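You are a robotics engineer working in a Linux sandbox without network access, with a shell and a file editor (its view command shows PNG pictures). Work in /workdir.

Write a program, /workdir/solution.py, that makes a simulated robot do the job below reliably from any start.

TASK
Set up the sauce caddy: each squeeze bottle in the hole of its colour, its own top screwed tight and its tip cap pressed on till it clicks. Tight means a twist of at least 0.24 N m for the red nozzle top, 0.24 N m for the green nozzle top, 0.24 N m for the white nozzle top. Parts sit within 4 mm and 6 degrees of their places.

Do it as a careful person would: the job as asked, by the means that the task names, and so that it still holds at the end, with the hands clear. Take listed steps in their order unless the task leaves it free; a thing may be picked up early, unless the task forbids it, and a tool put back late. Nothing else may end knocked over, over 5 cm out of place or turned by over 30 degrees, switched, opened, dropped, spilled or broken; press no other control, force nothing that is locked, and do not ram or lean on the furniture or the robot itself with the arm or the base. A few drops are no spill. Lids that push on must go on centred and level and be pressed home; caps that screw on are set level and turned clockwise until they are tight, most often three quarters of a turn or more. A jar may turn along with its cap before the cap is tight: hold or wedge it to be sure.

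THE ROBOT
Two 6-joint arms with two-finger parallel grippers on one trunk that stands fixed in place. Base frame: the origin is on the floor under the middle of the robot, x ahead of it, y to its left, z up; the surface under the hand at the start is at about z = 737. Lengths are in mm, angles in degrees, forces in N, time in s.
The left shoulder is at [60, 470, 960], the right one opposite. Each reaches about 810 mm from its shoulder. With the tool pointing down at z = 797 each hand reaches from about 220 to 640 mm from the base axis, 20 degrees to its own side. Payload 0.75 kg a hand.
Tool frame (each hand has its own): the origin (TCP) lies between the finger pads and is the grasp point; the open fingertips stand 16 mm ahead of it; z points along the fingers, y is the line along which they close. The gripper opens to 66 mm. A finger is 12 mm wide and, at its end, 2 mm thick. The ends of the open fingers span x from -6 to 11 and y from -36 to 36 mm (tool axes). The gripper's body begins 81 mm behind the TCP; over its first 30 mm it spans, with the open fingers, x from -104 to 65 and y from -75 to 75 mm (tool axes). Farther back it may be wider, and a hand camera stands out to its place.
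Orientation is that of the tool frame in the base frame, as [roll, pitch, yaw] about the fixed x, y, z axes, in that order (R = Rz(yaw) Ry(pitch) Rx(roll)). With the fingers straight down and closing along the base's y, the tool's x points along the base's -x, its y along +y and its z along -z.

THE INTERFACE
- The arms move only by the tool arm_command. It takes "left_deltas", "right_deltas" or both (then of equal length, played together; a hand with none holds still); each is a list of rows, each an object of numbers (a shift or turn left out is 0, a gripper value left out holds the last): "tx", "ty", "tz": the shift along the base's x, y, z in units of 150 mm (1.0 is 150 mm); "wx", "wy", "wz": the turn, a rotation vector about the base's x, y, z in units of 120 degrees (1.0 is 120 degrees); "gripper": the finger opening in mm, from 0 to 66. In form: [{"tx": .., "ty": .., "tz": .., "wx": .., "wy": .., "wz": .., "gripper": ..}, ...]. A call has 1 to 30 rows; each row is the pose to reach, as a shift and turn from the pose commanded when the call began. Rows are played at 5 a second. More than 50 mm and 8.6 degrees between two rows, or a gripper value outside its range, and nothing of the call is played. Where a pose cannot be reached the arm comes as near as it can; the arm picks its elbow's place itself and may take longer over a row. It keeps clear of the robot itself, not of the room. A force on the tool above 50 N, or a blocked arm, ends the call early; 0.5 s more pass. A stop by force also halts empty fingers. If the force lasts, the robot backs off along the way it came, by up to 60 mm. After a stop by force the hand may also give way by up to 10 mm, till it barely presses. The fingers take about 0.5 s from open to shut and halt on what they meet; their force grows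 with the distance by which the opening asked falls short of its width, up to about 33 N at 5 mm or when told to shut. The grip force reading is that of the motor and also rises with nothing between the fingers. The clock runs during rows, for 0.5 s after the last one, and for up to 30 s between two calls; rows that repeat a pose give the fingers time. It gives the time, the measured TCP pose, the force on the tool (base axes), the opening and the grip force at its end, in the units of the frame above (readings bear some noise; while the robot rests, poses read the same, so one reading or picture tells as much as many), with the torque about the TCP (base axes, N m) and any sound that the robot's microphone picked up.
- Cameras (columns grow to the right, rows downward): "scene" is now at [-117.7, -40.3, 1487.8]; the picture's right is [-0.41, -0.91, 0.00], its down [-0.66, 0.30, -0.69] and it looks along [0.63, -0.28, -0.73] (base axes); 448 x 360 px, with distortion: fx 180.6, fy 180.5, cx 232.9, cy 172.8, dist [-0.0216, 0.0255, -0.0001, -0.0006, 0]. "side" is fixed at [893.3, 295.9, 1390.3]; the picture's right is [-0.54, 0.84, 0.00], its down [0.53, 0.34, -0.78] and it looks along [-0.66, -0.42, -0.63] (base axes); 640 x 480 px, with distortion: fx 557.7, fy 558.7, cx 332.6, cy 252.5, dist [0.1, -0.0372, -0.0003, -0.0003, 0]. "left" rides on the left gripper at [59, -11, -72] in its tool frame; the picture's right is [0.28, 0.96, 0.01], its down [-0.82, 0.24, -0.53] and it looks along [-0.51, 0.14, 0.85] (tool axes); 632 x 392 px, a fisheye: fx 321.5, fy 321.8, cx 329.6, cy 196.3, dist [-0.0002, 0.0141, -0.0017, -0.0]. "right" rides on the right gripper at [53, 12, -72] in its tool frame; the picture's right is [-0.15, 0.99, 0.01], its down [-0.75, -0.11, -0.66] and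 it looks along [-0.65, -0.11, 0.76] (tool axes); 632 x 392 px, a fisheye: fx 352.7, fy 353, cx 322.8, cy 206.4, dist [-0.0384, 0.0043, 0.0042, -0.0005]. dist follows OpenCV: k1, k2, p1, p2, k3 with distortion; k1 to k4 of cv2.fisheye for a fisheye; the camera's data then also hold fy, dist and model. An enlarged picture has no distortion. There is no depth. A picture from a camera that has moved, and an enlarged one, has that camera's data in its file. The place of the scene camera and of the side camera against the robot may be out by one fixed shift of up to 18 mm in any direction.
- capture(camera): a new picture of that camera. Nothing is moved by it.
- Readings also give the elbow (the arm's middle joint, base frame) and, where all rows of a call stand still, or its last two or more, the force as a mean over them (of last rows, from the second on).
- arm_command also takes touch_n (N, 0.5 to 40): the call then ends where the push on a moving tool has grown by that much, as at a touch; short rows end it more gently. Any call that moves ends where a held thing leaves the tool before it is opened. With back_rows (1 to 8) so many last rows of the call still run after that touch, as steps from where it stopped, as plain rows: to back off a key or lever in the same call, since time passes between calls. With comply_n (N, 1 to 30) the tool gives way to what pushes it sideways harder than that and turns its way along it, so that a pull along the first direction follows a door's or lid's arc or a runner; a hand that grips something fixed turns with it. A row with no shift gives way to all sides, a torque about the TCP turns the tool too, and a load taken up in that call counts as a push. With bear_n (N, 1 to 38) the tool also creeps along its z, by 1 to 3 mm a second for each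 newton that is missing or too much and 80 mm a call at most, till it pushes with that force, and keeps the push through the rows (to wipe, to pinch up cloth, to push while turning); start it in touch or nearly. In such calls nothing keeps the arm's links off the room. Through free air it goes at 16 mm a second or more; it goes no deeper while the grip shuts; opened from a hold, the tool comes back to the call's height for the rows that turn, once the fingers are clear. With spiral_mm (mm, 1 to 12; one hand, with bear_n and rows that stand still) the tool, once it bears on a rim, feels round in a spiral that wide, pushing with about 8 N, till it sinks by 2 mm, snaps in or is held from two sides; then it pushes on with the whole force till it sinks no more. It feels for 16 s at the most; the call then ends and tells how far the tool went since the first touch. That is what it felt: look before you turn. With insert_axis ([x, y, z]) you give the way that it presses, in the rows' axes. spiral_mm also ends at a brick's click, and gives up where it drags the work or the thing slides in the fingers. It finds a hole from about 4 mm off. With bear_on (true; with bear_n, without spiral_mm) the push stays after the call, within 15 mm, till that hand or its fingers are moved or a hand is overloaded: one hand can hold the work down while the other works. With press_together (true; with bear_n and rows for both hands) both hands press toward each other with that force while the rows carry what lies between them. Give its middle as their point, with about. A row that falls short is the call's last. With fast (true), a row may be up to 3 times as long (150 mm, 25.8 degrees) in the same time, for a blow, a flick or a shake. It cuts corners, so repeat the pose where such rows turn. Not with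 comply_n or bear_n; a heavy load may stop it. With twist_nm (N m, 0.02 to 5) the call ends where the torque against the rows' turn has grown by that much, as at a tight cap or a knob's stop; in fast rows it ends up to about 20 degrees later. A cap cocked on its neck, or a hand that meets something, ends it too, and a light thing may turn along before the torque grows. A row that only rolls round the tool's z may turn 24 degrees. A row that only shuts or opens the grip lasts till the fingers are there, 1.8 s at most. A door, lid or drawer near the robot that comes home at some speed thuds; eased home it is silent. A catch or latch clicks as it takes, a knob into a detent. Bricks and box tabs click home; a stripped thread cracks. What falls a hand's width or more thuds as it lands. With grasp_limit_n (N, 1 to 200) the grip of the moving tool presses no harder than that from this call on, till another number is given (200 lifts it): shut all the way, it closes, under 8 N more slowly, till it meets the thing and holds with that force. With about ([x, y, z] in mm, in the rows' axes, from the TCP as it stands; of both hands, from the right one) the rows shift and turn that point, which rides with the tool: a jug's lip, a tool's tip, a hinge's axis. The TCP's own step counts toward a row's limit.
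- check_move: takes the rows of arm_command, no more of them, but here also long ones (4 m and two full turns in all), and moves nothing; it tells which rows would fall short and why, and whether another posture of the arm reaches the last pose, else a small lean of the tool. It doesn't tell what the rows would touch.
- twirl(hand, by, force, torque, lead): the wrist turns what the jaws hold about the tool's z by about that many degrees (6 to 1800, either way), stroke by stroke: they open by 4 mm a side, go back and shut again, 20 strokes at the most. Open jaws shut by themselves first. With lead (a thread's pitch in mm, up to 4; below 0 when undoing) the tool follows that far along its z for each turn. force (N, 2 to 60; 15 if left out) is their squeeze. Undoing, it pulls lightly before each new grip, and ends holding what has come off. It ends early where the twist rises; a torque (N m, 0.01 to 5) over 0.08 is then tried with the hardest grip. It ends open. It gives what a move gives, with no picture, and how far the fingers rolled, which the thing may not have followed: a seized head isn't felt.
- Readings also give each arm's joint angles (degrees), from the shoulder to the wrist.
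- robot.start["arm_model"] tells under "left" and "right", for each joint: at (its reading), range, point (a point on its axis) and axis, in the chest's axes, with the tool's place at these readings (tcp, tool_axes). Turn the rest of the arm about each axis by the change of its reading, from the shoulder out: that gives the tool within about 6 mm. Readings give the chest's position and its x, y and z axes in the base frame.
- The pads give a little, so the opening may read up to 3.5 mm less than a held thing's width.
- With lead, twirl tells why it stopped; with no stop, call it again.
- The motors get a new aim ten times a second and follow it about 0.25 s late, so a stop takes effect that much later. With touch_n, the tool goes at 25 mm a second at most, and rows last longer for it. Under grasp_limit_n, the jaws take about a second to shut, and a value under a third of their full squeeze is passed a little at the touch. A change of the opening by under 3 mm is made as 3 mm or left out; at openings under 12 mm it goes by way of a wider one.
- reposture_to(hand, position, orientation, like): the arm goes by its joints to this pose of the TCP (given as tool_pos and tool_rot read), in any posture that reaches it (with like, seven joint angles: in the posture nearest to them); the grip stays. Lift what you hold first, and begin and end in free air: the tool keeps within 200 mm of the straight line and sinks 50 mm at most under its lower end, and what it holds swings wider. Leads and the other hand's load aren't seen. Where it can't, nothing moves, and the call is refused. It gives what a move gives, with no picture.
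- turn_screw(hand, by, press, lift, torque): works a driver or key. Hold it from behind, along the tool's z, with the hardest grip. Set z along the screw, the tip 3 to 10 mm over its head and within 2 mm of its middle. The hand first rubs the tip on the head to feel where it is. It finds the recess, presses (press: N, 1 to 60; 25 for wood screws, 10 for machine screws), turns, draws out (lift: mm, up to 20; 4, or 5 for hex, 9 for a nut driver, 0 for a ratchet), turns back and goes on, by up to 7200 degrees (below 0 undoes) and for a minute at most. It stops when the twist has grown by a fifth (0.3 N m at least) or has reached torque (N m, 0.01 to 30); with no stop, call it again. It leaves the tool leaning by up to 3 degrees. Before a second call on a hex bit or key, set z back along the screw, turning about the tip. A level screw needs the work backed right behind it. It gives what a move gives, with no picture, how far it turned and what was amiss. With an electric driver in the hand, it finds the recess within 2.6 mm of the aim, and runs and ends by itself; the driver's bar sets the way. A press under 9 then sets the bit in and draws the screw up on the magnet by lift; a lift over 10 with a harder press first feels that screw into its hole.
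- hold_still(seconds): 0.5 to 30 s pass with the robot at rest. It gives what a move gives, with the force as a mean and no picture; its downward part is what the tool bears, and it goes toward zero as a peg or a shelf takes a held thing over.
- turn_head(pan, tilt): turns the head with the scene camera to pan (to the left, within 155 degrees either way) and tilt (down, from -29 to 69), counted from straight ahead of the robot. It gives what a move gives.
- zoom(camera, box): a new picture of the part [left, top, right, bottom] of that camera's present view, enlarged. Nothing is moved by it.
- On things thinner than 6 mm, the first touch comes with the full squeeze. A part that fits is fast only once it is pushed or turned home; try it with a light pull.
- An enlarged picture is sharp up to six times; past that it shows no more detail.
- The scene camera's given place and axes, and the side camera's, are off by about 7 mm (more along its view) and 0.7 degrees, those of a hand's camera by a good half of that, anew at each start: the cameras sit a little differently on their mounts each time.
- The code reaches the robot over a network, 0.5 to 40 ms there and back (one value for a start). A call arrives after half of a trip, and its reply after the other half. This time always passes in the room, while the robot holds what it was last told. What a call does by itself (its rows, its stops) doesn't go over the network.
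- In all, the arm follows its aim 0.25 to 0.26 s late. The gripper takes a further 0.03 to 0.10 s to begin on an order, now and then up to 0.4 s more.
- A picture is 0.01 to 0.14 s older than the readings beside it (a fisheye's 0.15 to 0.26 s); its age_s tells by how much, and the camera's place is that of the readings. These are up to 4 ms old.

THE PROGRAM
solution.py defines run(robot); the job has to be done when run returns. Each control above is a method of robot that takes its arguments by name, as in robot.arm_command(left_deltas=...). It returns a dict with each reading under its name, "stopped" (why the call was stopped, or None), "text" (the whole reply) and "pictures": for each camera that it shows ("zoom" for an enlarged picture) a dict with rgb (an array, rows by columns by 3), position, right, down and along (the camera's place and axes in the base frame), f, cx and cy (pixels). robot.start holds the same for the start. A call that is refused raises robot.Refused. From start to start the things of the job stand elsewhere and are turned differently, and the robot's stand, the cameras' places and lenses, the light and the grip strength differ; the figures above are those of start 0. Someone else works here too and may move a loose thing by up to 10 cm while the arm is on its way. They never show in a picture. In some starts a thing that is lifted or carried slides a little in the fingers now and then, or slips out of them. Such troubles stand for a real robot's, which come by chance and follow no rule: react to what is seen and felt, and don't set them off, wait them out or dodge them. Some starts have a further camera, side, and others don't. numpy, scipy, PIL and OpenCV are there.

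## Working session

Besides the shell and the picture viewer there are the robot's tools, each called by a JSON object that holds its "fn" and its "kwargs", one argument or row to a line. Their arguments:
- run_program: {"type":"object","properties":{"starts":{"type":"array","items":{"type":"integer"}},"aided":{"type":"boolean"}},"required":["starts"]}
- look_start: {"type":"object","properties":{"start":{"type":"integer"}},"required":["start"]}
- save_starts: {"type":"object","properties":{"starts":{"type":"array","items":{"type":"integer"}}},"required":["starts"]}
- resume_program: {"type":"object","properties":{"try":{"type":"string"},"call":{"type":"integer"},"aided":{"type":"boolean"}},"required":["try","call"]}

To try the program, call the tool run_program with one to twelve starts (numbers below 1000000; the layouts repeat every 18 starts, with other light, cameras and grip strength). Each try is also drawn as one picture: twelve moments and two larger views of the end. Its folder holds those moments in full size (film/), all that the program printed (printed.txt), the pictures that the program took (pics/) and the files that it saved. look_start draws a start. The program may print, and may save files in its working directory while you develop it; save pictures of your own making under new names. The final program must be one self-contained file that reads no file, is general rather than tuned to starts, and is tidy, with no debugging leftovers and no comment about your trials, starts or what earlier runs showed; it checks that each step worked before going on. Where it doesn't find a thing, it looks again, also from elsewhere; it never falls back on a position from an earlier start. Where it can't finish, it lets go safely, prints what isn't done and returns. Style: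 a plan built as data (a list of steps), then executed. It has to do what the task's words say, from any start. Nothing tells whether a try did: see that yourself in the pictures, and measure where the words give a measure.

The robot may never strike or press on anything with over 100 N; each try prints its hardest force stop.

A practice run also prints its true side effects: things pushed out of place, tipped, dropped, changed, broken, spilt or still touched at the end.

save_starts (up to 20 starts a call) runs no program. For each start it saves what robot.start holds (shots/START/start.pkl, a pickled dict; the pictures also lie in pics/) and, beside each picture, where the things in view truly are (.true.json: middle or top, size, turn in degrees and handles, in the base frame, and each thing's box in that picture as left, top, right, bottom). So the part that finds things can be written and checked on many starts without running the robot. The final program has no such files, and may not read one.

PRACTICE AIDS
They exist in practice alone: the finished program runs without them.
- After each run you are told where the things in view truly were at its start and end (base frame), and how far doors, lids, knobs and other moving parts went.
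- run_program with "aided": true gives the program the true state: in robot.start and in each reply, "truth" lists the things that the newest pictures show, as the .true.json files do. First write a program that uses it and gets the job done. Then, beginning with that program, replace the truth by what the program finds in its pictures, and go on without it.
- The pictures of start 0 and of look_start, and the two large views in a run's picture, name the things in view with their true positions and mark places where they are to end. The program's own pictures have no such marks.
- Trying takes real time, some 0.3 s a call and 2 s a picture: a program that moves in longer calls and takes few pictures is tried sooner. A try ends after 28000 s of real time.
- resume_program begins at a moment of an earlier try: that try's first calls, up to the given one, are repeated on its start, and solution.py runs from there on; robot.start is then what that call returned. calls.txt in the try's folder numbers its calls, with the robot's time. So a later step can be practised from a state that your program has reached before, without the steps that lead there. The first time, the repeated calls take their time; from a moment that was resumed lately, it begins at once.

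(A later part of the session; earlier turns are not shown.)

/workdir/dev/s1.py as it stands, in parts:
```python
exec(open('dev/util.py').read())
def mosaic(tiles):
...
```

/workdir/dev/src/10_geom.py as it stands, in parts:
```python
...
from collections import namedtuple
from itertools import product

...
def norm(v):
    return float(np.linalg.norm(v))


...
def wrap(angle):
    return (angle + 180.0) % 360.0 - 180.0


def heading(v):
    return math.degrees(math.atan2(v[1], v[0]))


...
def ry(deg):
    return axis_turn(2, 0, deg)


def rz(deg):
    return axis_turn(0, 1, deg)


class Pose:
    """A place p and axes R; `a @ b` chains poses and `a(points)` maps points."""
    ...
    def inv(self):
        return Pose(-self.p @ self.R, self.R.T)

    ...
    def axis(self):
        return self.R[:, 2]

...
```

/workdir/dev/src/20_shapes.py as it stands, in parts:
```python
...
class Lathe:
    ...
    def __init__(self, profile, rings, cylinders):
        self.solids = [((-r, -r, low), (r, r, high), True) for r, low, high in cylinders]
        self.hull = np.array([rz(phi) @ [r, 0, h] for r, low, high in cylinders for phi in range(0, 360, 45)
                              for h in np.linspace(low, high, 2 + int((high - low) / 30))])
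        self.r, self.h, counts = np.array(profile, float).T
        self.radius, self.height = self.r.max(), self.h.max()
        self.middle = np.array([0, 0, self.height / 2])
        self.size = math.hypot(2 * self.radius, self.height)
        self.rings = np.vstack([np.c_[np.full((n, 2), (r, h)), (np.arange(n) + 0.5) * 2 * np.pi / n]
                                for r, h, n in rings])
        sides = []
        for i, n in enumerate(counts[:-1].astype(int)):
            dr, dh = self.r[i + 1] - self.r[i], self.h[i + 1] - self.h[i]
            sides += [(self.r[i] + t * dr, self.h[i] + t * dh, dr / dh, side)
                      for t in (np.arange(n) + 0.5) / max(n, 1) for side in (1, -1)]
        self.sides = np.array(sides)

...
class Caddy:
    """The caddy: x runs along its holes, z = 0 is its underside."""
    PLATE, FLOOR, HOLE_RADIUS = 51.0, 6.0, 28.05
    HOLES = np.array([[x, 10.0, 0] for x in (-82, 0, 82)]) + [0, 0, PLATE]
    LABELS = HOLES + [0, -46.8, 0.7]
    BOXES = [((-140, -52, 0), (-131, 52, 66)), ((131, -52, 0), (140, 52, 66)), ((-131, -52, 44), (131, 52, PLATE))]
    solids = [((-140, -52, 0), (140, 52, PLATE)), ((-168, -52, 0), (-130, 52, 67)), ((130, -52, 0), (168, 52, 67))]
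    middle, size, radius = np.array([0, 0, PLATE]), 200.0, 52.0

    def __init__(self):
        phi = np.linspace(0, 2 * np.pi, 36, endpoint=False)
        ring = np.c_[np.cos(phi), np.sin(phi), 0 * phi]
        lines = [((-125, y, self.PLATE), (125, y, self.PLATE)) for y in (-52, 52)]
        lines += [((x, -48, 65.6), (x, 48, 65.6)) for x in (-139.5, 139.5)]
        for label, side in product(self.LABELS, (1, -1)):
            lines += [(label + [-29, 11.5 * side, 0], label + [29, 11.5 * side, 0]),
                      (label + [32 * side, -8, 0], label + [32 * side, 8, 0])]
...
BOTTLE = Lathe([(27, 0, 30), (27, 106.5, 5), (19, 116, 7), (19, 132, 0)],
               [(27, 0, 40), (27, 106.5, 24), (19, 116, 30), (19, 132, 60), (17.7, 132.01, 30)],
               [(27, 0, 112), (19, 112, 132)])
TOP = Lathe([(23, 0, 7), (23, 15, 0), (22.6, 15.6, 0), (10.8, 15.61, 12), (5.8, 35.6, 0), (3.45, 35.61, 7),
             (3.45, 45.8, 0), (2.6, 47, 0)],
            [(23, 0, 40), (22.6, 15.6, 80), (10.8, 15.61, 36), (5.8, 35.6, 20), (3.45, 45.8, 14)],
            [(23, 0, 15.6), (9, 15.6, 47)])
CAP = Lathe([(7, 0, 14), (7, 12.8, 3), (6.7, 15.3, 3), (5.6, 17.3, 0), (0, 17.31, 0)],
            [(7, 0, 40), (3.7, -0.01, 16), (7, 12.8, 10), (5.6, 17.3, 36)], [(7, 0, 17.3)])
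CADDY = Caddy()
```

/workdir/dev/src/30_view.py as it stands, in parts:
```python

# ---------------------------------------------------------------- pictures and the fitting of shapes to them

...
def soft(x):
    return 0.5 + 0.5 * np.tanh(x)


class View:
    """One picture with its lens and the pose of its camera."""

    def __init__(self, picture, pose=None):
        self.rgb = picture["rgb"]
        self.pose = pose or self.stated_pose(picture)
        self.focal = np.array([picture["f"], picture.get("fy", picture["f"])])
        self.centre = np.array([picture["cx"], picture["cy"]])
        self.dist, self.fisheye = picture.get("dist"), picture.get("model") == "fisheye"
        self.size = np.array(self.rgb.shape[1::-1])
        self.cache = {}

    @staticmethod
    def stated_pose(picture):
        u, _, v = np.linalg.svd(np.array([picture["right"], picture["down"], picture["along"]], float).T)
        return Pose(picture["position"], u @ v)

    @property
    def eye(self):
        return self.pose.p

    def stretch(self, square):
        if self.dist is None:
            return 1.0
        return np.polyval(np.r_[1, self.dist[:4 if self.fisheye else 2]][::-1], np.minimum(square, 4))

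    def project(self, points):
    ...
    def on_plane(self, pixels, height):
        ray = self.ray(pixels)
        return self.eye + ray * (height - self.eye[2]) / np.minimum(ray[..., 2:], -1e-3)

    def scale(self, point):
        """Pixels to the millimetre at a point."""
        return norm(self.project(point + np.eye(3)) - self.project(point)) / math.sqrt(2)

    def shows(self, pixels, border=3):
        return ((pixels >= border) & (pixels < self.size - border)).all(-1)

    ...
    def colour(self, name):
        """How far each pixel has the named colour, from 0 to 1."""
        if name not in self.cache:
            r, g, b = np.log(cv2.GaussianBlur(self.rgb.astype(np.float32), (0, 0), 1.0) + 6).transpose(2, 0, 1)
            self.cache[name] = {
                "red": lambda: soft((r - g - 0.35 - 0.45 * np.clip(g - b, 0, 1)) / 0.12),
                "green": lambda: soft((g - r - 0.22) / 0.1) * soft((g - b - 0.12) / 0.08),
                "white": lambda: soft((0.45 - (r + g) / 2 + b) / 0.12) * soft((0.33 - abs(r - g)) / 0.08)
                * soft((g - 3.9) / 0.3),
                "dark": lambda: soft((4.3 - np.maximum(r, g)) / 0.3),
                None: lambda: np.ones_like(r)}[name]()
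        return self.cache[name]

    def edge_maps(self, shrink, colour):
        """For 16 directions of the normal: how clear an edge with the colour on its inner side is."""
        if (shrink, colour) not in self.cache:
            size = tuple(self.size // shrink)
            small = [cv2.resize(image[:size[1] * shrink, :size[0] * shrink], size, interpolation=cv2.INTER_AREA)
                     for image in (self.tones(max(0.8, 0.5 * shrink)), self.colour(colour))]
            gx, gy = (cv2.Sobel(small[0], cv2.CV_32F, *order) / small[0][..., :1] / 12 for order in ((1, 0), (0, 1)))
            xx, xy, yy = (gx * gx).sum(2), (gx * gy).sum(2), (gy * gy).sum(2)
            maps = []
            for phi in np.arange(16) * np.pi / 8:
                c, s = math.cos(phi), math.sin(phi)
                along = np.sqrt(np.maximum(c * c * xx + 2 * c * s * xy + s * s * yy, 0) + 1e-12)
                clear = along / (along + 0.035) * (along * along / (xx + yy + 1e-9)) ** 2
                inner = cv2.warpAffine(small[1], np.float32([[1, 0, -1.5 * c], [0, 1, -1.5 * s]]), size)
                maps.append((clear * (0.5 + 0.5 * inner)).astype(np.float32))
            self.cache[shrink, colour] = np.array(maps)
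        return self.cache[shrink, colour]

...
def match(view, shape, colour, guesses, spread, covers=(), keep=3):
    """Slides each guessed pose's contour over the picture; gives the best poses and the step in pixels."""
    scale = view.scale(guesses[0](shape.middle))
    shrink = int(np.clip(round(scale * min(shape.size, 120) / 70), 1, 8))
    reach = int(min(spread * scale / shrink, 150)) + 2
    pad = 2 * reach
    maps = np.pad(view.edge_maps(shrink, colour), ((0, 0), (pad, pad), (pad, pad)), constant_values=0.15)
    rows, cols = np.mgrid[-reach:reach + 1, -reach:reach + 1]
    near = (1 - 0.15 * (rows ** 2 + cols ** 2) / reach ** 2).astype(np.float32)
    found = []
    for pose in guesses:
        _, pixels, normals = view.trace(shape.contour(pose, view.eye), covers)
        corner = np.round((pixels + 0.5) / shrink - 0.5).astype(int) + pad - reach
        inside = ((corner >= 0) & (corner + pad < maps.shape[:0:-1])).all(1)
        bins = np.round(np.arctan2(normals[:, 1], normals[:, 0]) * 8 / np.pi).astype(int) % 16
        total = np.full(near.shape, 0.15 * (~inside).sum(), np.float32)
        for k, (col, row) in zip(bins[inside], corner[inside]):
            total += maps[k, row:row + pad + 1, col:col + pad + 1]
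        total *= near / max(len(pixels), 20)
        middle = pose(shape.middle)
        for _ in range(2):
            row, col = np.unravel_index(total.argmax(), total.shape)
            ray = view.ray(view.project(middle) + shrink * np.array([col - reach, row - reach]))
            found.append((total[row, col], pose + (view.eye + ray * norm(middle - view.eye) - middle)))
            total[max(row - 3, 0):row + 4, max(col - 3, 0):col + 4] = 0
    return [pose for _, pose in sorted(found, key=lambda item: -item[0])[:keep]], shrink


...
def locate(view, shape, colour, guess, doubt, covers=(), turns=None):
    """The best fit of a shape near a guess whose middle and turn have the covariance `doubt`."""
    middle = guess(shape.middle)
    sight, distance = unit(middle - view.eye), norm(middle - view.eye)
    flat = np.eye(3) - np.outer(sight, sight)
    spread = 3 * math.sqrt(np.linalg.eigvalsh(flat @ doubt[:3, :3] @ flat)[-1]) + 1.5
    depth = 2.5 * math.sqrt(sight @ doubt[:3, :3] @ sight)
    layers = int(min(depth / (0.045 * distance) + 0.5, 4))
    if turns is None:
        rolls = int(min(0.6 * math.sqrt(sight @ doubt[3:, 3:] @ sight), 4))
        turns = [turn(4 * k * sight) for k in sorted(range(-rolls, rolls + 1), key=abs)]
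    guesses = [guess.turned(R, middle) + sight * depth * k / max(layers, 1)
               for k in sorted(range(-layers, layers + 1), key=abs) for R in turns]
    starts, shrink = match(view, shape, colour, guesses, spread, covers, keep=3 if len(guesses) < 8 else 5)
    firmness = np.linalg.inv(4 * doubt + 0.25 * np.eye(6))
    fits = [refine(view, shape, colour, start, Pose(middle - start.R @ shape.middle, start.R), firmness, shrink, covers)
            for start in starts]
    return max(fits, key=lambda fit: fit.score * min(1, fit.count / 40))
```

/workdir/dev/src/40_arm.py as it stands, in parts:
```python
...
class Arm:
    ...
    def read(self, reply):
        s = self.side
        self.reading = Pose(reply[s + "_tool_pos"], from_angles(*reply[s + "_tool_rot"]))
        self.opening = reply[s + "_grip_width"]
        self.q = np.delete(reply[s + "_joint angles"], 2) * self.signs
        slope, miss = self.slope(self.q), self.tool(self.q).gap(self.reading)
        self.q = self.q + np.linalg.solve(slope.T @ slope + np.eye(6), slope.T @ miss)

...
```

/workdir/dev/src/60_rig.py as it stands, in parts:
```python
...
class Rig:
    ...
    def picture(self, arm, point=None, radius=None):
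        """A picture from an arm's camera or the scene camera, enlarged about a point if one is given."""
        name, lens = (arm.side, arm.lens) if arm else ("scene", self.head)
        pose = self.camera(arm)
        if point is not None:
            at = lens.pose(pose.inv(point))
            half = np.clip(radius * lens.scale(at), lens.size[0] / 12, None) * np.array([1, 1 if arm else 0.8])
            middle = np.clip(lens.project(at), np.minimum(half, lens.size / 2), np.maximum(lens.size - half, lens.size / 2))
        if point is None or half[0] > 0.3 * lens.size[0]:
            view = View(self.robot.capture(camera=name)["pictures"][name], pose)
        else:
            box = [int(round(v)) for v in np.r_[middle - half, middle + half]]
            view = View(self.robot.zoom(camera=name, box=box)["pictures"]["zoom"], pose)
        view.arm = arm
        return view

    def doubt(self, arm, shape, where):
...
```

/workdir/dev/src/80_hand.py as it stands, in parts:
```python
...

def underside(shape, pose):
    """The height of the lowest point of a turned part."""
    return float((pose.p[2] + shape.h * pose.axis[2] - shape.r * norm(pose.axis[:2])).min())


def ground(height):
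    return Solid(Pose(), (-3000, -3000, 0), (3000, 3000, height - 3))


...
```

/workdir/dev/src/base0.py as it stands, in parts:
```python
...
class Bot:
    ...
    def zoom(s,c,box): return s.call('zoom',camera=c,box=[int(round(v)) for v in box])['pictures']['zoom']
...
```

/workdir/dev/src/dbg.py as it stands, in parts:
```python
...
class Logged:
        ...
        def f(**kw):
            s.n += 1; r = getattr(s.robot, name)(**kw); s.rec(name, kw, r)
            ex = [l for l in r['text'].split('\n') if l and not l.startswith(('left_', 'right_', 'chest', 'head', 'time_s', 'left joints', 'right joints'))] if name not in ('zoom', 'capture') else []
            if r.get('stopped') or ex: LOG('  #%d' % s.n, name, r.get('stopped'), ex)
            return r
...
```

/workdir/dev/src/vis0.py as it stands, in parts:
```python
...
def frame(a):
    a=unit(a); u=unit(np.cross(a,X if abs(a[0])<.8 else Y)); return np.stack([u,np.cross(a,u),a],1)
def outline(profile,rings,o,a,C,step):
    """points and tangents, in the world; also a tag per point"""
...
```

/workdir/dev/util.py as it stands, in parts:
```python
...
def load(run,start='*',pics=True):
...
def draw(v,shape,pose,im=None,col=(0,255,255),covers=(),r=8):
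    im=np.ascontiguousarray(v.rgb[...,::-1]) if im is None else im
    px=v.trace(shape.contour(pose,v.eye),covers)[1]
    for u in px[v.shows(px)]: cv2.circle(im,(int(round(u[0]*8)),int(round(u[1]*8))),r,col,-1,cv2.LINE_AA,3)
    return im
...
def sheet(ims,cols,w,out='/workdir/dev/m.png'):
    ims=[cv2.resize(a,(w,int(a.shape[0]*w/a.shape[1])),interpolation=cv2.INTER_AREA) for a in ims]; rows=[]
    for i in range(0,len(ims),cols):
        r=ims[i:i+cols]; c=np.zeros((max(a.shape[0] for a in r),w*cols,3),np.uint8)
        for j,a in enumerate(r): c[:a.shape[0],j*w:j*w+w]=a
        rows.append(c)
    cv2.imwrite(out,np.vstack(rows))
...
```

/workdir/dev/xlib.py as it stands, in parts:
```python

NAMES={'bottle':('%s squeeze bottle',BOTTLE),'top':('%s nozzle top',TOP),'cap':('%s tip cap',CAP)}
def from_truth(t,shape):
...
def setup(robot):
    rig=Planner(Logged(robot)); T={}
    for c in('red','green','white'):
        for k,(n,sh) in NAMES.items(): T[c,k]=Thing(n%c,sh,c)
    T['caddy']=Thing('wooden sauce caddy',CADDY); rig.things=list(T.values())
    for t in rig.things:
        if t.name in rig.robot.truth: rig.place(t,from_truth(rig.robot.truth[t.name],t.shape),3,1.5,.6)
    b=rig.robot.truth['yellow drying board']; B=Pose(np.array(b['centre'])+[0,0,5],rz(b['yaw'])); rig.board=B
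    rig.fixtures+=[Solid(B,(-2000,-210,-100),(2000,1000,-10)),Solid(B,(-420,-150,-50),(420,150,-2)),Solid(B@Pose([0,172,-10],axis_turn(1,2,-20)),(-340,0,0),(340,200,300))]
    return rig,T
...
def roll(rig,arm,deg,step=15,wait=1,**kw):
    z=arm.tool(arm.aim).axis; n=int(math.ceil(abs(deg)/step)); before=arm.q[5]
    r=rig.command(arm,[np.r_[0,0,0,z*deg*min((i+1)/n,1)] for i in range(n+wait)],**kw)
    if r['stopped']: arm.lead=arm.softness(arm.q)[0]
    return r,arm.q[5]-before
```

View /workdir/dev/m.png

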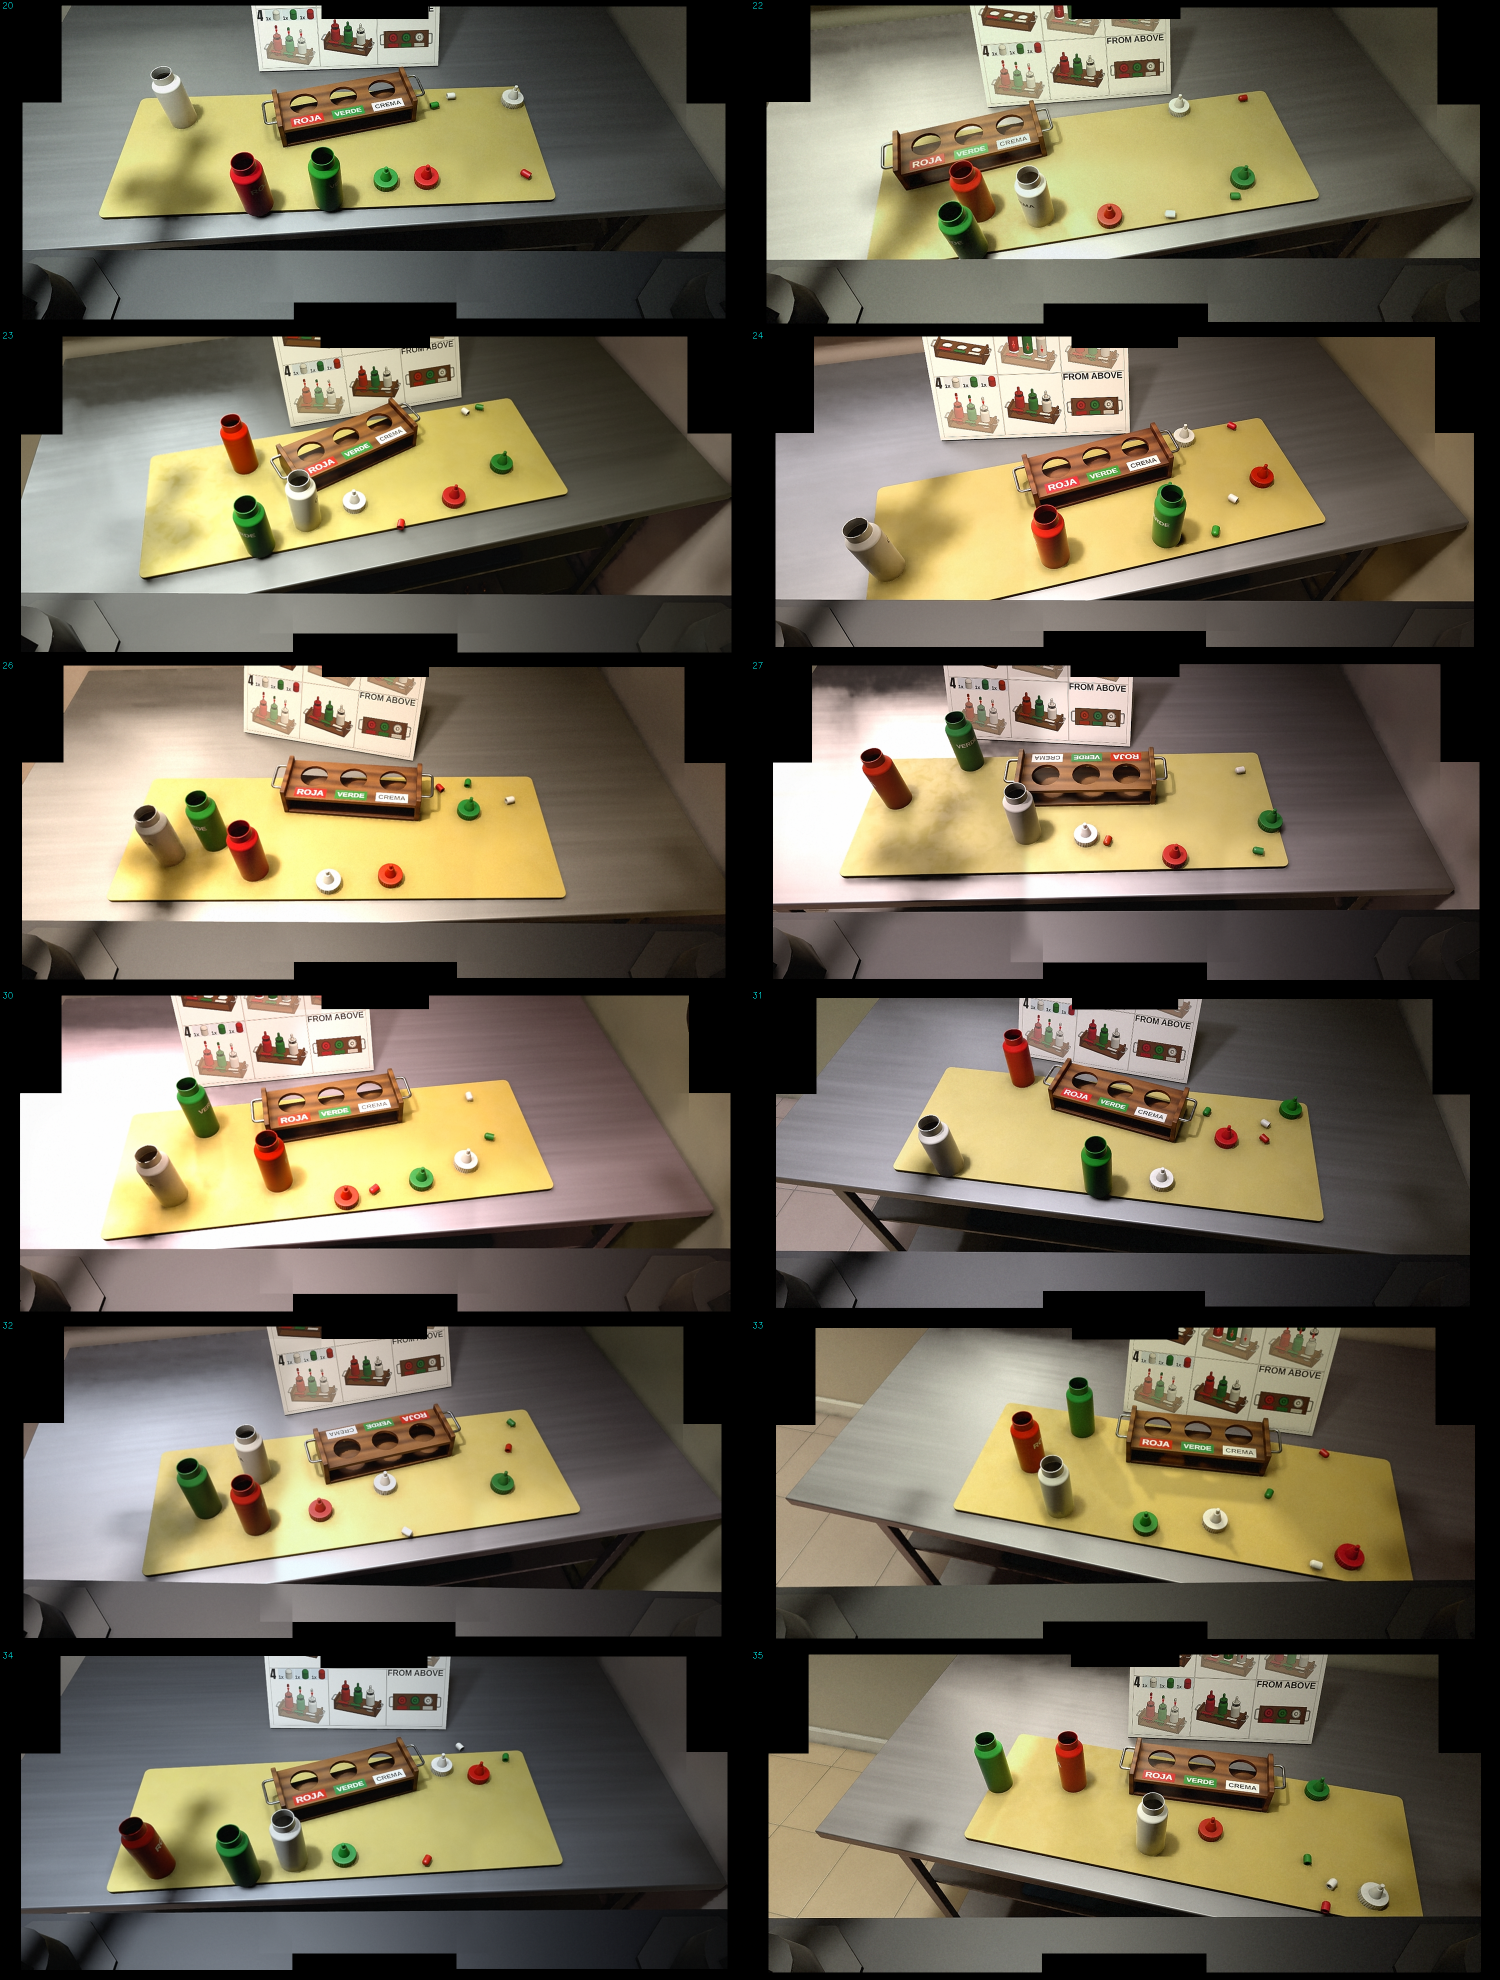

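```bash
cd /workdir && python3 - <<'E'
p='dev/src/30_view.py'; s=open(p).read()
s=s.replace('''    def __init__(self, picture, pose=None):
        self.rgb = picture["rgb"]
''','''    def __init__(self, picture, pose=None, arm=None):
        self.picture, self.rgb, self.arm = picture, picture["rgb"], arm
''')
s=s.replace('''    @property
    def eye(self):''','''    @classmethod
    def stitched(cls, tiles, focal=900.0):
        """One picture from enlarged parts of one view."""
        low = np.min([-tile.centre / tile.focal for tile in tiles], 0) * focal
        size = tuple((np.max([(tile.size - tile.centre) / tile.focal for tile in tiles], 0) * focal - low).astype(int))
        total, weights = 0, 1e-6
        for tile in tiles:
            warp = np.c_[np.diag(focal / tile.focal), -low - tile.centre * focal / tile.focal]
            weight = cv2.warpAffine(np.outer(*map(np.hanning, tile.size[::-1])) ** 2 + 1e-4, warp, size)[..., None]
            total = total + weight * cv2.warpAffine(tile.rgb, warp, size, flags=cv2.INTER_CUBIC, borderMode=cv2.BORDER_REPLICATE)
            weights = weights + weight
        return cls(dict(rgb=(total / weights).astype(np.uint8), f=focal, cx=-low[0], cy=-low[1]), tiles[0].pose)

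    def part(self, point, radius):
        """The piece of the picture round a point, or None if the point is out of view."""
        at, half = self.project(point), radius * self.scale(point) + 8
        if self.shows(at):
            (x0, y0), (x1, y1) = np.maximum(at - half, 0).astype(int), (at + half).astype(int)
            return View(dict(self.picture, rgb=self.rgb[y0:y1, x0:x1], cx=self.centre[0] - x0, cy=self.centre[1] - y0),
                        self.pose, self.arm)

    @property
    def eye(self):''')
s=s.replace('''                "dark": lambda''','''                "yellow": lambda: soft((g - b - 0.4) / 0.08) * soft((0.28 - abs(r - g - 0.05)) / 0.05),
                "dark": lambda''')
s=s.replace('''    def edge_maps(self''','''    def outline(self, points):
        """A mask of the picture's part that some points span."""
        pixels = np.clip(self.project(points), -4000, 4000).round().astype(np.int32)
        return cv2.fillConvexPoly(np.zeros(self.rgb.shape[:2], np.uint8), cv2.convexHull(pixels), 1) > 0

    def sample(self, image, points):
        at = self.project(points).astype(np.float32)
        return cv2.remap(image, at[..., 0], at[..., 1], cv2.INTER_LINEAR)

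    def edge_maps(self''')
s=s.replace('''gives the best poses and the step in pixels."""''','''gives the best (score, pose) and the step in pixels."""''')
s=s.replace("return [pose for _, pose in sorted(found, key=lambda item: -item[0])[:keep]], shrink","return sorted(found, key=lambda item: -item[0])[:keep], shrink")
s=s.replace("            for start in starts]","            for _, start in starts]")
open(p,'w').write(s)
p='dev/src/60_rig.py'; s=open(p).read()
s=s.replace('''            view = View(self.robot.capture(camera=name)["pictures"][name], pose)
        else:
            box = [int(round(v)) for v in np.r_[middle - half, middle + half]]
            view = View(self.robot.zoom(camera=name, box=box)["pictures"]["zoom"], pose)
        view.arm = arm
        return view
''','''            return View(self.robot.capture(camera=name)["pictures"][name], pose, arm)
        box = [int(round(v)) for v in np.r_[middle - half, middle + half]]
        return View(self.robot.zoom(camera=name, box=box)["pictures"]["zoom"], pose, arm)
''')
open(p,'w').write(s)
p='dev/src/10_geom.py'; s=open(p).read()
s=s.replace("from itertools import product","from itertools import permutations, product")
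open(p,'w').write(s)
E
cat > dev/src/35_find.py <<'E'


# ---------------------------------------------------------------- finding things that may lie anywhere

COLOURS = "red", "green", "white"
BOARD = np.array([420.0, 150.0, 10.0])  # half its length, half its width, its thickness
RESTS = {BOTTLE: ([0], [90]), TOP: ([0], [123]), CAP: ([90], [0, 180])}  # usual and rare leans of the axis


def underside(shape, pose):
    """The height of the lowest point of a turned part."""
    return float((pose.p[2] + shape.h * pose.axis[2] - shape.r * norm(pose.axis[:2])).min())


def resting(shape, R, point):
    """The pose of a part that lies with given axes on a point."""
    pose = Pose(point - R @ shape.middle, R)
    return pose + (point[2] - underside(shape, pose)) * Z


def level_grid(frame, half_x, half_y, step):
    xs, ys = (np.arange(-(half // step), half // step + 1) * step for half in (half_x, half_y))
    return frame(np.dstack([*np.meshgrid(xs, ys), np.zeros((len(ys), len(xs)))]))


def support(board, point):
    """The point below on the board, or beside it on the table."""
    local = board.inv(point)
    return board([local[0], local[1], 0 if (np.abs(local[:2]) < BOARD[:2]).all() else -BOARD[2]])


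def find_board(view, height):
    """The middle of the board's face, with y toward the far side, or None."""
    grid = level_grid(Pose([450, 0, height]), 350, 750, 4)
    yellow = cv2.morphologyEx(np.uint8(view.sample(view.colour("yellow"), grid) > 0.5), cv2.MORPH_OPEN, np.ones((5, 5)))
    _, labels, stats, middles = cv2.connectedComponentsWithStats(yellow)
    areas = stats[1:, cv2.CC_STAT_AREA] * (np.abs(middles[1:] / yellow.shape[::-1] - 0.5).max(1) < 0.3)
    if not len(areas) or areas.max() < 5000:
        return None
    points = grid[labels == 1 + areas.argmax()]
    yaw = min(np.arange(-135, -45, 0.5), key=lambda yaw: np.ptp((points @ rz(yaw))[:, :2], axis=0).prod())
    low, high = np.percentile(points @ rz(yaw), [0.2, 99.8], axis=0)
    return Pose(rz(yaw) @ [(low[0] + high[0]) / 2, high[1] - BOARD[1] + 2, height], rz(yaw))


def label_colours(view, pose):
    """The colours of the caddy's labels, in the order of its holes."""
    shares = [{colour: view.sample(view.colour(colour), level_grid(pose @ Pose(label), 28, 9, 3)).mean()
               for colour in COLOURS} for label in CADDY.LABELS]
    return max(permutations(COLOURS), key=lambda order: sum(share[colour] for share, colour in zip(shares, order)))


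def find_caddy(view, board):
    """Looks for a row of three labels and fits the caddy there."""
    found, pitch = [], 14
    step = norm(CADDY.HOLES[1] - CADDY.HOLES[0]) / pitch
    for yaw in range(0, 180, 4):
        grid = level_grid(Pose(board([0, 0, CADDY.PLATE]), rz(yaw)), 450, 450, step)
        maps = [view.sample(view.colour(colour), grid) for colour in COLOURS]
        maps = [np.clip(cv2.blur(m, (9, 3)) - cv2.blur(m, (11, 9)), 0, 0.35) for m in maps]
        total = np.max([np.roll(a, pitch, 1) + b + np.roll(c, -pitch, 1) for a, b, c in permutations(maps)], 0)
        total *= (np.abs(board.inv(grid)[..., :2]) < BOARD[:2] + 30).all(-1)
        found.append((total.max(), yaw, grid.reshape(-1, 3)[total.argmax()]))
    fits = []
    for (_, yaw, label), flip in product(sorted(found, key=lambda item: -item[0])[:4], (0, 180)):
        guess = Pose(label - rz(yaw + flip) @ CADDY.LABELS[1], rz(yaw + flip))
        part = view.part(guess(CADDY.middle), 200)
        if part:
            fits.append(locate(part, CADDY, None, guess, np.diag([25, 25, 100, 0.3, 0.3, 9]),
                               turns=[rz(a) for a in (0, -2, 2, -4, 4)]))
    return max(fits, key=lambda fit: fit.score, default=None)


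def find_part(view, shape, colour, leans, board, others):
    """Tries a part all over the board and round it; gives (merit, fit) of the best place, or None."""
    step, found = 56, []
    turns = [rz(yaw) @ ry(lean) for lean in leans for yaw in range(0, 360, 20 if lean % 180 else 360)]

    def own_colour(part):
        image = part.colour(colour).copy()
        for other, pose in others:
            image[part.outline(pose(other.hull))] = 0
        return image

    for cell in level_grid(board, BOARD[0] + 90, BOARD[1] + 75, step).reshape(-1, 3):
        guesses = [resting(shape, R, support(board, cell)) for R in turns]
        part = view.part(guesses[0](shape.middle), shape.size / 2 + 0.7 * step)
        if part and part.colour(colour).sum() > (shape.radius * part.scale(cell)) ** 2:
            part.cache[colour] = own_colour(part)
            found += [(score * part.colour(colour)[part.outline(pose(shape.hull))].mean() ** 0.5, pose)
                      for score, pose in match(part, shape, colour, guesses, 0.6 * step, keep=2)[0]
                      if part.shows(part.project(pose(shape.middle)))]
    results, tried = [], []
    for _, pose in sorted(found, key=lambda item: -item[0]):
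        middle, rise = view.project(pose(shape.middle)), pose(shape.middle)[2] - underside(shape, pose)
        foot = support(board, view.on_plane(middle, board.p[2] + rise))
        pose = resting(shape, pose.R, support(board, view.on_plane(middle, foot[2] + rise)))
        part = view.part(pose(shape.middle), shape.size / 2 + 20)
        if len(tried) < 6 and part and all(norm(pose.p - place) > 8 for place in tried):
            tried.append(pose.p)
            fit = locate(part, shape, colour, pose, np.diag([9, 9, 9, 16, 16, 36]), others)
            inside = part.outline(fit.pose(shape.hull))
            results.append((fit.score * min(1, fit.count / 40) * own_colour(part)[inside].sum() / (inside.sum() + 1), fit))
    DEBUG[:] = sorted([round(r[0], 2) for r in results])[::-1]
    return max(results, key=lambda item: item[0], default=None)
DEBUG=[]
E
python3 - <<'E'
p='/workdir/dev/src/80_hand.py'; s=open(p).read()
a=s.index("def underside"); b=s.index("def ground"); s=s[:a]+s[b:]; open(p,'w').write(s)
p='/workdir/dev/src/20_shapes.py'; s=open(p).read()
s=s.replace("    middle, size, radius = np.array([0, 0, PLATE]), 200.0, 52.0\n","    hull = np.array(list(product((-140, 140), (-52, 52), (PLATE,))))\n    middle, size, radius = np.array([0, 0, PLATE]), 200.0, 52.0\n")
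s=s.replace('''        self.hull = np.array([rz(phi) @ [r, 0, h] for r, low, high in cylinders for phi in range(0, 360, 45)
                              for h in np.linspace(low, high, 2 + int((high - low) / 30))])
        self.r, self.h, counts = np.array(profile, float).T
''','''        self.r, self.h, counts = np.array(profile, float).T
        heights = [h for _, low, high in cylinders for h in np.linspace(low, high - 0.1, 2 + int((high - low) / 30))]
        self.hull = np.array([rz(phi) @ [np.interp(h, self.h, self.r), 0, h] for h in heights for phi in range(0, 360, 36)])
''')
open(p,'w').write(s)
E
cat > dev/s2.py <<'E'
exec(open('dev/util.py').read())
from multiprocessing import Pool
cv2.setNumThreads(1)
def one(a):
    run,s=a; L=load(run,s); v=View.stitched([View(r['pictures']['zoom']) for n,kw,r in L if n=='zoom' and kw['camera']=='scene'][:6]); T={}
    for n,kw,r in L[:12]: T.update({t['name']:t for t in r.get('truth') or [] if 'centre' in t})
    t0=time.time(); B=find_board(v,749); f=find_caddy(v,B); im=draw(v,CADDY,f.pose); c=T['wooden sauce caddy']; off=f.pose.p-np.array(c['centre'])+[0,0,33]
    out='%d caddy %.2f off %s yaw %.1f %s'%(s,f.score,off.round(),wrap(heading(f.pose.R[:,0])-c['yaw']),''.join(c[0] for c in label_colours(v,f.pose)))
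    B=find_board(v,f.pose.p[2]); b=T.get('yellow drying board'); out+=' board %s %.1f |'%((B.p-b['centre']-off)[:2].round(),heading(B.R[:,0])-b['yaw']) if b else ''
    cv2.polylines(im,[v.project(B([[-420,-150,0],[420,-150,0],[420,150,0],[-420,150,0]])).astype(np.int32)],True,(255,0,255),1)
    others=[]
    for nm,sh in(('squeeze bottle',BOTTLE),('nozzle top',TOP),('tip cap',CAP)):
        for col in COLOURS:
            r=find_part(v,sh,col,RESTS[sh][0],B,others+[(CADDY,f.pose)]*(sh is not BOTTLE))
            if not r: out+=' NONE'; continue
            e=norm((r[1].pose(sh.middle)-T[col+' '+nm]['centre']-off)[:2]); out+=' %s%s/%s'%('WRONG'*(e>15),DEBUG[0],DEBUG[1] if len(DEBUG)>1 else '-')
            if sh is CAP: out+='(%.0f)'%wrap(heading(r[1].pose.axis)-T[col+' '+nm]['yaw']+90)
            others.append((sh,r[1].pose)); draw(v,sh,r[1].pose,im)
    cv2.imwrite('/tmp/s%d.png'%s,im); return out+' %.0fs'%(time.time()-t0)
with Pool(2) as p:
    for o in p.imap(one,[(23,s) for s in[20,22,23,24,26,27,30,31,32,33,34,35]]+[(5,s) for s in range(4)]): print(o.replace('0.','.'))
E
OMP_NUM_THREADS=1 python3 dev/s2.py
```

```text
20 caddy .84 off [18. -4. 14.] yaw -.3 rgw board [   7. -199.] .0 | .6/.56 .5/.48 .55/.54 .71/.06 .71/.7 .65/.65 .66/.54(-90) .5/.48(-85) WRONG.5/.46(-103) 13s
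22 caddy .84 off [7. 9. 5.] yaw -.2 rgw board [  29. -158.] .5 | .32/.32 .33/.3 WRONG.36/.33 .57/.55 .68/.24 .62/.61 .52/.44(-98) .59/.58(86) .58/.57(-93) 14s
23 caddy .79 off [ . -5. -1.] yaw -.4 rgw board [-. -3.] .5 | .64/.61 .44/.42 .37/.35 .67/.66 .67/.67 .6/.33 .64/.64(89) .52/.51(91) WRONG.53/.48(44) 13s
24 caddy .84 off [-17.   4.   5.] yaw -.5 rgw board [-2. -.] -.5 | .43/.42 .45/.44 WRONG.37/.33 .73/.7 .1/.05 .6/.28 .64/.47(-82) .54/.5(-90) WRONG.58/.58(126) 13s
26 caddy .79 off [ 4.  1. -9.] yaw -.8 rgw board [-1. -1.] -.5 | .54/.52 .34/.31 WRONG.28/.28 .62/.62 .68/.66 .53/.23 .53/.52(89) .55/.48(92) WRONG.41/.4(155) 13smultiprocessing.pool.RemoteTraceback: 
"""
Traceback (most recent call last):
  File "/workdir/dev/s2.py", line 7, in one
    t0=time.time(); B=find_board(v,749); f=find_caddy(v,B); im=draw(v,CADDY,f.pose); c=T['wooden sauce caddy']; off=f.pose.p-np.array(c['centre'])+[0,0,33]
                                           ~~~~~~~~~~^^^^^
  File "/workdir/dev/src/35_find.py", line 58, in find_caddy
    grid = level_grid(Pose(board([0, 0, CADDY.PLATE]), rz(yaw)), 450, 450, step)
                           ~~~~~^^^^^^^^^^^^^^^^^^^^^
TypeError: 'NoneType' object is not callable
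"""

The above exception was the direct cause of the following exception:

Traceback (most recent call last):
  File "/workdir/dev/s2.py", line 21, in <module>
    for o in p.imap(one,[(23,s) for s in[20,22,23,24,26,27,30,31,32,33,34,35]]+[(5,s) for s in range(4)]): print(o.replace('0.','.'))
             ~~~~~~^^^^^^^^^^^^^^^^^^^^^^^^^^^^^^^^^^^^^^^^^^^^^^^^^^^^^^^^^^^^^^^^^^^^^^^^^^^^^^^^^^^^^^
TypeError: 'NoneType' object is not callable
```

```bash
cd /workdir && cat > dev/s3.py <<'E'
exec(open('dev/util.py').read())
ims=[]
for s in[20,22,23,24,26,27,30,31,32,33,34,35]:
    L=load(23,s); v=View.stitched([View(r['pictures']['zoom']) for n,kw,r in L if n=='zoom']); T={}
    for n,kw,r in L[:12]: T.update({t['name']:t for t in r.get('truth') or [] if 'centre' in t})
    lg=np.log(cv2.GaussianBlur(v.rgb.astype(np.float32),(0,0),1)+6); F=np.dstack([lg[...,0]-lg[...,1],lg[...,1]-lg[...,2],lg[...,1]])
    b=T['yellow drying board']; B=Pose(np.array(b['centre'])+[0,0,5],rz(b['yaw'])); g=lambda P,a,c:v.sample(F,level_grid(P,a,c,4)).reshape(-1,3)
    pc=lambda x:' '.join('%.2f..%.2f'%tuple(np.percentile(x[:,i],[25,75])) for i in range(2))
    print(s,'board',pc(g(B,400,140)),'| table',pc(g(B@Pose([480,60,0]),30,100)),'| wb',pc(g(Pose(T['white squeeze bottle']['centre']),14,14)),'| wt',pc(g(Pose(np.array(T['white nozzle top']['centre'])-[0,0,8]),10,10)))
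    if s in(22,27,30,26): ims.append(np.clip(F[...,1]*300,0,255).astype(np.uint8)[...,None].repeat(3,2))
sheet(ims,2,700)
E
python3 dev/s3.py | sed 's/0\././g'
```

```text
20 board .04...05 .44...54 | table -.05..-.04 .0...02 | wb .01...02 .17...20 | wt .02...05 .24...52
22 board .03...07 .4...52 | table .01...02 .12...14 | wb .04...14 .25...55 | wt -.03..-.01 .13...17
23 board .06...10 .44...66 | table .04...05 .17...20 | wb .0...04 .06...20 | wt .01...04 .05...12
24 board .14...18 .44...62 | table .09...10 .1...11 | wb .17...18 .35...40 | wt .07...09 .11...17
26 board .04...20 .51...69 | table .12...13 .17...19 | wb .25...28 .35...43 | wt .04...09 .07...15
27 board .13...15 .37...46 | table .12...13 .0...01 | wb .19...22 .46...58 | wt .12...22 .22...49
30 board .01...21 .43...63 | table .18...19 .0...01 | wb .26...28 .46...54 | wt .0...13 .03...18
31 board .1...12 .38...50 | table .05...06 .03...04 | wb .15...16 .31...43 | wt .03...06 -.01...09
32 board .06...12 .36...51 | table .06...07 -.01...00 | wb .1...14 .11...22 | wt .02...06 .03...07
33 board .12...16 .59...75 | table .15...18 .13...15 | wb .1...13 .45...68 | wt .03...05 .15...21
34 board .03...05 .41...49 | table -.04..-.03 -.07..-.06 | wb -.04...05 -.01...18 | wt -.04..-.02 -.01...02
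35 board .11...13 .48...65 | table .07...09 .13...15 | wb .01...05 .09...20 | wt .0...01 .09...12
```

View /workdir/dev/m.png

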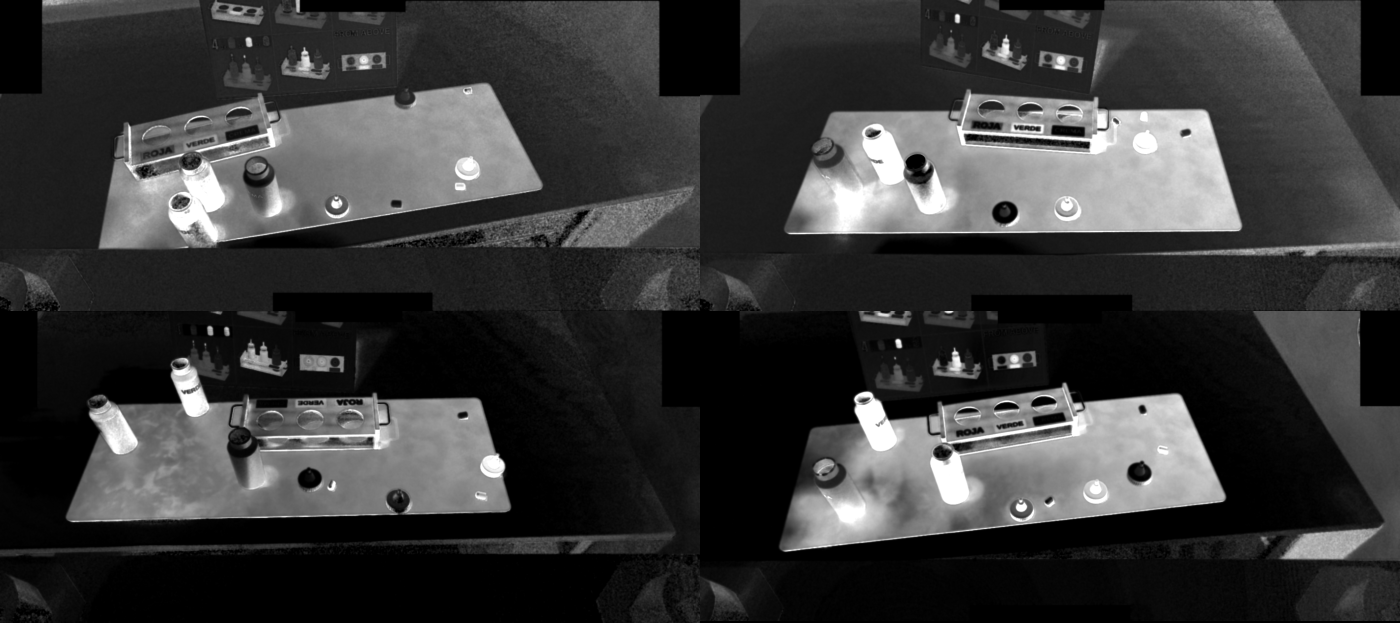

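```bash
cd /workdir && python3 - <<'E'
p='dev/src/35_find.py'; s=open(p).read()
a=s.index("def find_board"); b=s.index("def label_colours")
s=s[:a]+'''def find_board(view, height):
    """The middle of the board's face, with y toward the far side, or None."""
    found, step = [], 4
    light = np.log(cv2.blur(view.rgb.astype(np.float32), (3, 3)) + 20)
    yellow = np.clip(light[..., 1] - light[..., 2], 0, 0.4)
    length, width = (2 * BOARD[:2] / step).astype(int)
    for yaw in range(-130, -49):
        grid = level_grid(Pose([440, 0, height], rz(yaw)), 720, 400, step)
        flat = view.sample(yellow, grid)
        inner, outer = (cv2.boxFilter(flat, -1, (length + rim, width + rim), normalize=False) for rim in (0, 10))
        core = cv2.boxFilter(flat, -1, (length - 10, width - 10), normalize=False)
        total = ((inner - core) - (outer - inner)) / (10 * (length + width))
        found.append((total.max(), Pose(grid.reshape(-1, 3)[total.argmax()], rz(yaw))))
    contrast, board = max(found, key=lambda item: item[0])
    return board if contrast > 0.05 else None


'''+s[b:]
a=s.index("def find_part")
s=s[:a]+'''def find_part(view, shape, colour, leans, board, others):
    """Tries a part all over the board and round it; gives (merit, fit) of the best place, or None."""
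    step, found, results = 56, [], []
    turns = [rz(yaw) @ ry(lean) for lean in leans for yaw in range(0, 360, 20 if lean % 180 else 360)]
    tint = view.colour(colour).copy()
    if colour == "white":
        tint = 1 - view.colour("red") - view.colour("green") if shape is BOTTLE else tint * view.rgb.min(2) / 200
    for other, pose in others:
        tint[view.outline(pose(other.hull))] = 0

    def standing_out(pose):
        rim = pose(shape.hull) - pose(shape.middle)
        inside, outside = (view.sample(tint, (pose(shape.middle) + rim * share)[None]) for share in (0.5, 1.6))
        return inside.mean() if shape is BOTTLE else max(0, min(1, 1.5 * inside.mean()) * (1 - np.percentile(outside, 70) / (inside.mean() + 0.01)))

    for cell in level_grid(board, BOARD[0] + 90, BOARD[1] + 75, step).reshape(-1, 3):
        guesses = [resting(shape, R, support(board, cell)) for R in turns]
        middle = guesses[0](shape.middle)
        part = view.part(middle, shape.size / 2 + 0.7 * step)
        if part and view.sample(tint, level_grid(Pose(middle), 40, 40, 4)).max() > 0.3:
            found += [(score * standing_out(pose), pose)
                      for score, pose in match(part, shape, colour, guesses, 0.6 * step, keep=6)[0]]
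    for _, pose in sorted(found, key=lambda item: -item[0]):
        middle, rise = view.project(pose(shape.middle)), pose(shape.middle)[2] - underside(shape, pose)
        foot = support(board, view.on_plane(middle, board.p[2] + rise))
        pose = resting(shape, pose.R, support(board, view.on_plane(middle, foot[2] + rise)))
        part = view.part(pose(shape.middle), shape.size / 2 + 20)
        if len(results) < 6 and part and all(norm(pose.p - fit.pose.p) > 8 for _, fit in results):
            fit = locate(part, shape, colour, pose, np.diag([9, 9, 9, 16, 16, 36]), others)
            results.append((fit.score * min(1, fit.count / 40) * standing_out(fit.pose), fit))
    DEBUG[:] = results
    return max(results, key=lambda item: item[0], default=None)
DEBUG=[]
'''
open(p,'w').write(s)
p='dev/src/30_view.py'; s=open(p).read()
s=s.replace('''                "yellow": lambda: soft((g - b - 0.4) / 0.08) * soft((0.28 - abs(r - g - 0.05)) / 0.05),\n''','')
open(p,'w').write(s)
p='dev/s2.py'; s=open(p).read()
s=s.replace("""out+=' %s%s/%s'%('WRONG'*(e>15),DEBUG[0],DEBUG[1] if len(DEBUG)>1 else '-')""","""ok=[norm((d[1].pose(sh.middle)-T[col+' '+nm]['centre']-off)[:2])<20 for d in DEBUG]; out+=' %s%.2f/%.2f'%('WRONG'*(e>20),max([d[0] for d,o in zip(DEBUG,ok) if o]+[0]),max([d[0] for d,o in zip(DEBUG,ok) if not o]+[0]))""")
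s=s.replace("-T[col+' '+nm]['yaw']+90)","-T[col+' '+nm]['yaw'])")
open(p,'w').write(s)
E
OMP_NUM_THREADS=1 python3 dev/s2.py
```

```text
20 caddy .85 off [18. -4. 14.] yaw -.4 rgw board [-6. -4.] .0 | .70/.00 .64/.11 .62/.37 .77/.11 .78/.19 .43/.00 .69/.00(-180) .59/.00(-2) .46/.11(179) 10s
22 caddy .84 off [8. 9. 4.] yaw -.2 rgw board [-2. -2.] 1.0 | .44/.00 .53/.14 .58/.39 .70/.37 .75/.38 .25/.06 .64/.63(172) .67/.64(-5) WRONG.45/.47(-176) 10s
23 caddy .79 off [ 2. -5. -2.] yaw -.5 rgw board [-4. -4.] .0 | .75/.42 .64/.00 .60/.40 .74/.43 .77/.47 .60/.10 .75/.60(-1) .66/.64(0) .63/.22(-2) 11s
24 caddy .84 off [-17.   4.   6.] yaw -.4 rgw board [-1. -1.] -1.0 | .62/.23 .67/.32 .63/.43 .78/.34 WRONG.00/.37 .27/.11 .67/.50(6) .65/.41(-179) .65/.50(-175) 11s
26 caddy .79 off [ 4.  1. -9.] yaw -.8 rgw board [-4. -2.] -1.0 | .67/.36 .51/.25 .59/.37 .70/.12 .80/.00 .15/.14 .70/.18(-1) .75/.00(1) .50/.19(5) 10s
27 caddy .79 off [17. 13. 13.] yaw .4 rgw board [-3. -2.] 1.0 | .77/.00 .63/.28 .64/.36 .69/.35 .72/.28 .18/.10 .64/.44(179) .62/.49(177) .48/.48(176) 10s
30 caddy .80 off [ 5. 15.  9.] yaw -.3 rgw board [-3. -3.] .0 | .65/.35 .61/.00 .56/.34 .68/.19 .75/.17 .61/.20 .52/.24(177) .59/.00(-1) .55/.27(178) 12s
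31 caddy .83 off [ 1. 13.  2.] yaw -.6 rgw board [-3.  2.] .0 | .74/.42 .64/.17 .67/.35 .76/.25 .75/.41 .45/.09 .76/.34(10) .71/.66(-90) .62/.37(-173) 11s
32 caddy .78 off [-5.  3. -8.] yaw -1.5 rgw board [ 1. -.] -2.0 | .66/.00 .60/.58 .60/.35 .74/.21 .75/.00 .29/.06 .74/.15(0) .76/.00(178) .37/.11(6) 11s
33 caddy .84 off [-1.  9. 13.] yaw .5 rgw board [-6. -2.] .0 | .68/.33 .78/.00 .58/.39 .71/.36 .78/.47 .57/.16 .75/.48(178) .79/.62(-180) .50/.06(179) 10s
34 caddy .81 off [ 2. -.  4.] yaw .2 rgw board [-1. -4.] .0 | .68/.35 .67/.10 .62/.35 .77/.23 .75/.18 .33/.07 .54/.00(87) .77/.00(0) .31/.22(-178) 11s
35 caddy .85 off [-1.  -4.  1.] yaw -.1 rgw board [-3. -2.] 1.0 | .74/.35 .69/.00 .61/.42 .78/.22 .78/.18 .63/.14 .76/.20(-1) .79/.02(-2) .56/.23(4) 10s
0 caddy .83 off [17. -. 11.] yaw -.5 rgw board [-5. -1.] .0 | .63/.33 .42/.08 .61/.39 .74/.31 .74/.39 .46/.11 .61/.48(2) .61/.57(1) .50/.35(0) 10s
1 caddy .84 off [19.  4.  9.] yaw .2 rgw board [-4. -1.] .0 | .57/.26 .70/.68 .61/.35 .73/.17 .77/.16 .32/.14 .58/.00(102) .77/.00(3) .62/.45(78) 11s
2 caddy .82 off [  7. -2.   2.] yaw -1.0 rgw board [-4. -5.] -1.0 | .65/.00 .64/.10 .58/.35 .75/.13 .74/.18 .42/.00 .68/.00(179) .59/.00(-6) .46/.10(-179) 10s
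3 caddy .81 off [ -7. -1.  13.] yaw -.1 rgw board [-4. -4.] .0 | .68/.00 .63/.20 .64/.39 .78/.10 .79/.16 .66/.00 .62/.01(-1) .66/.00(-0) .50/.18(0) 10s
```

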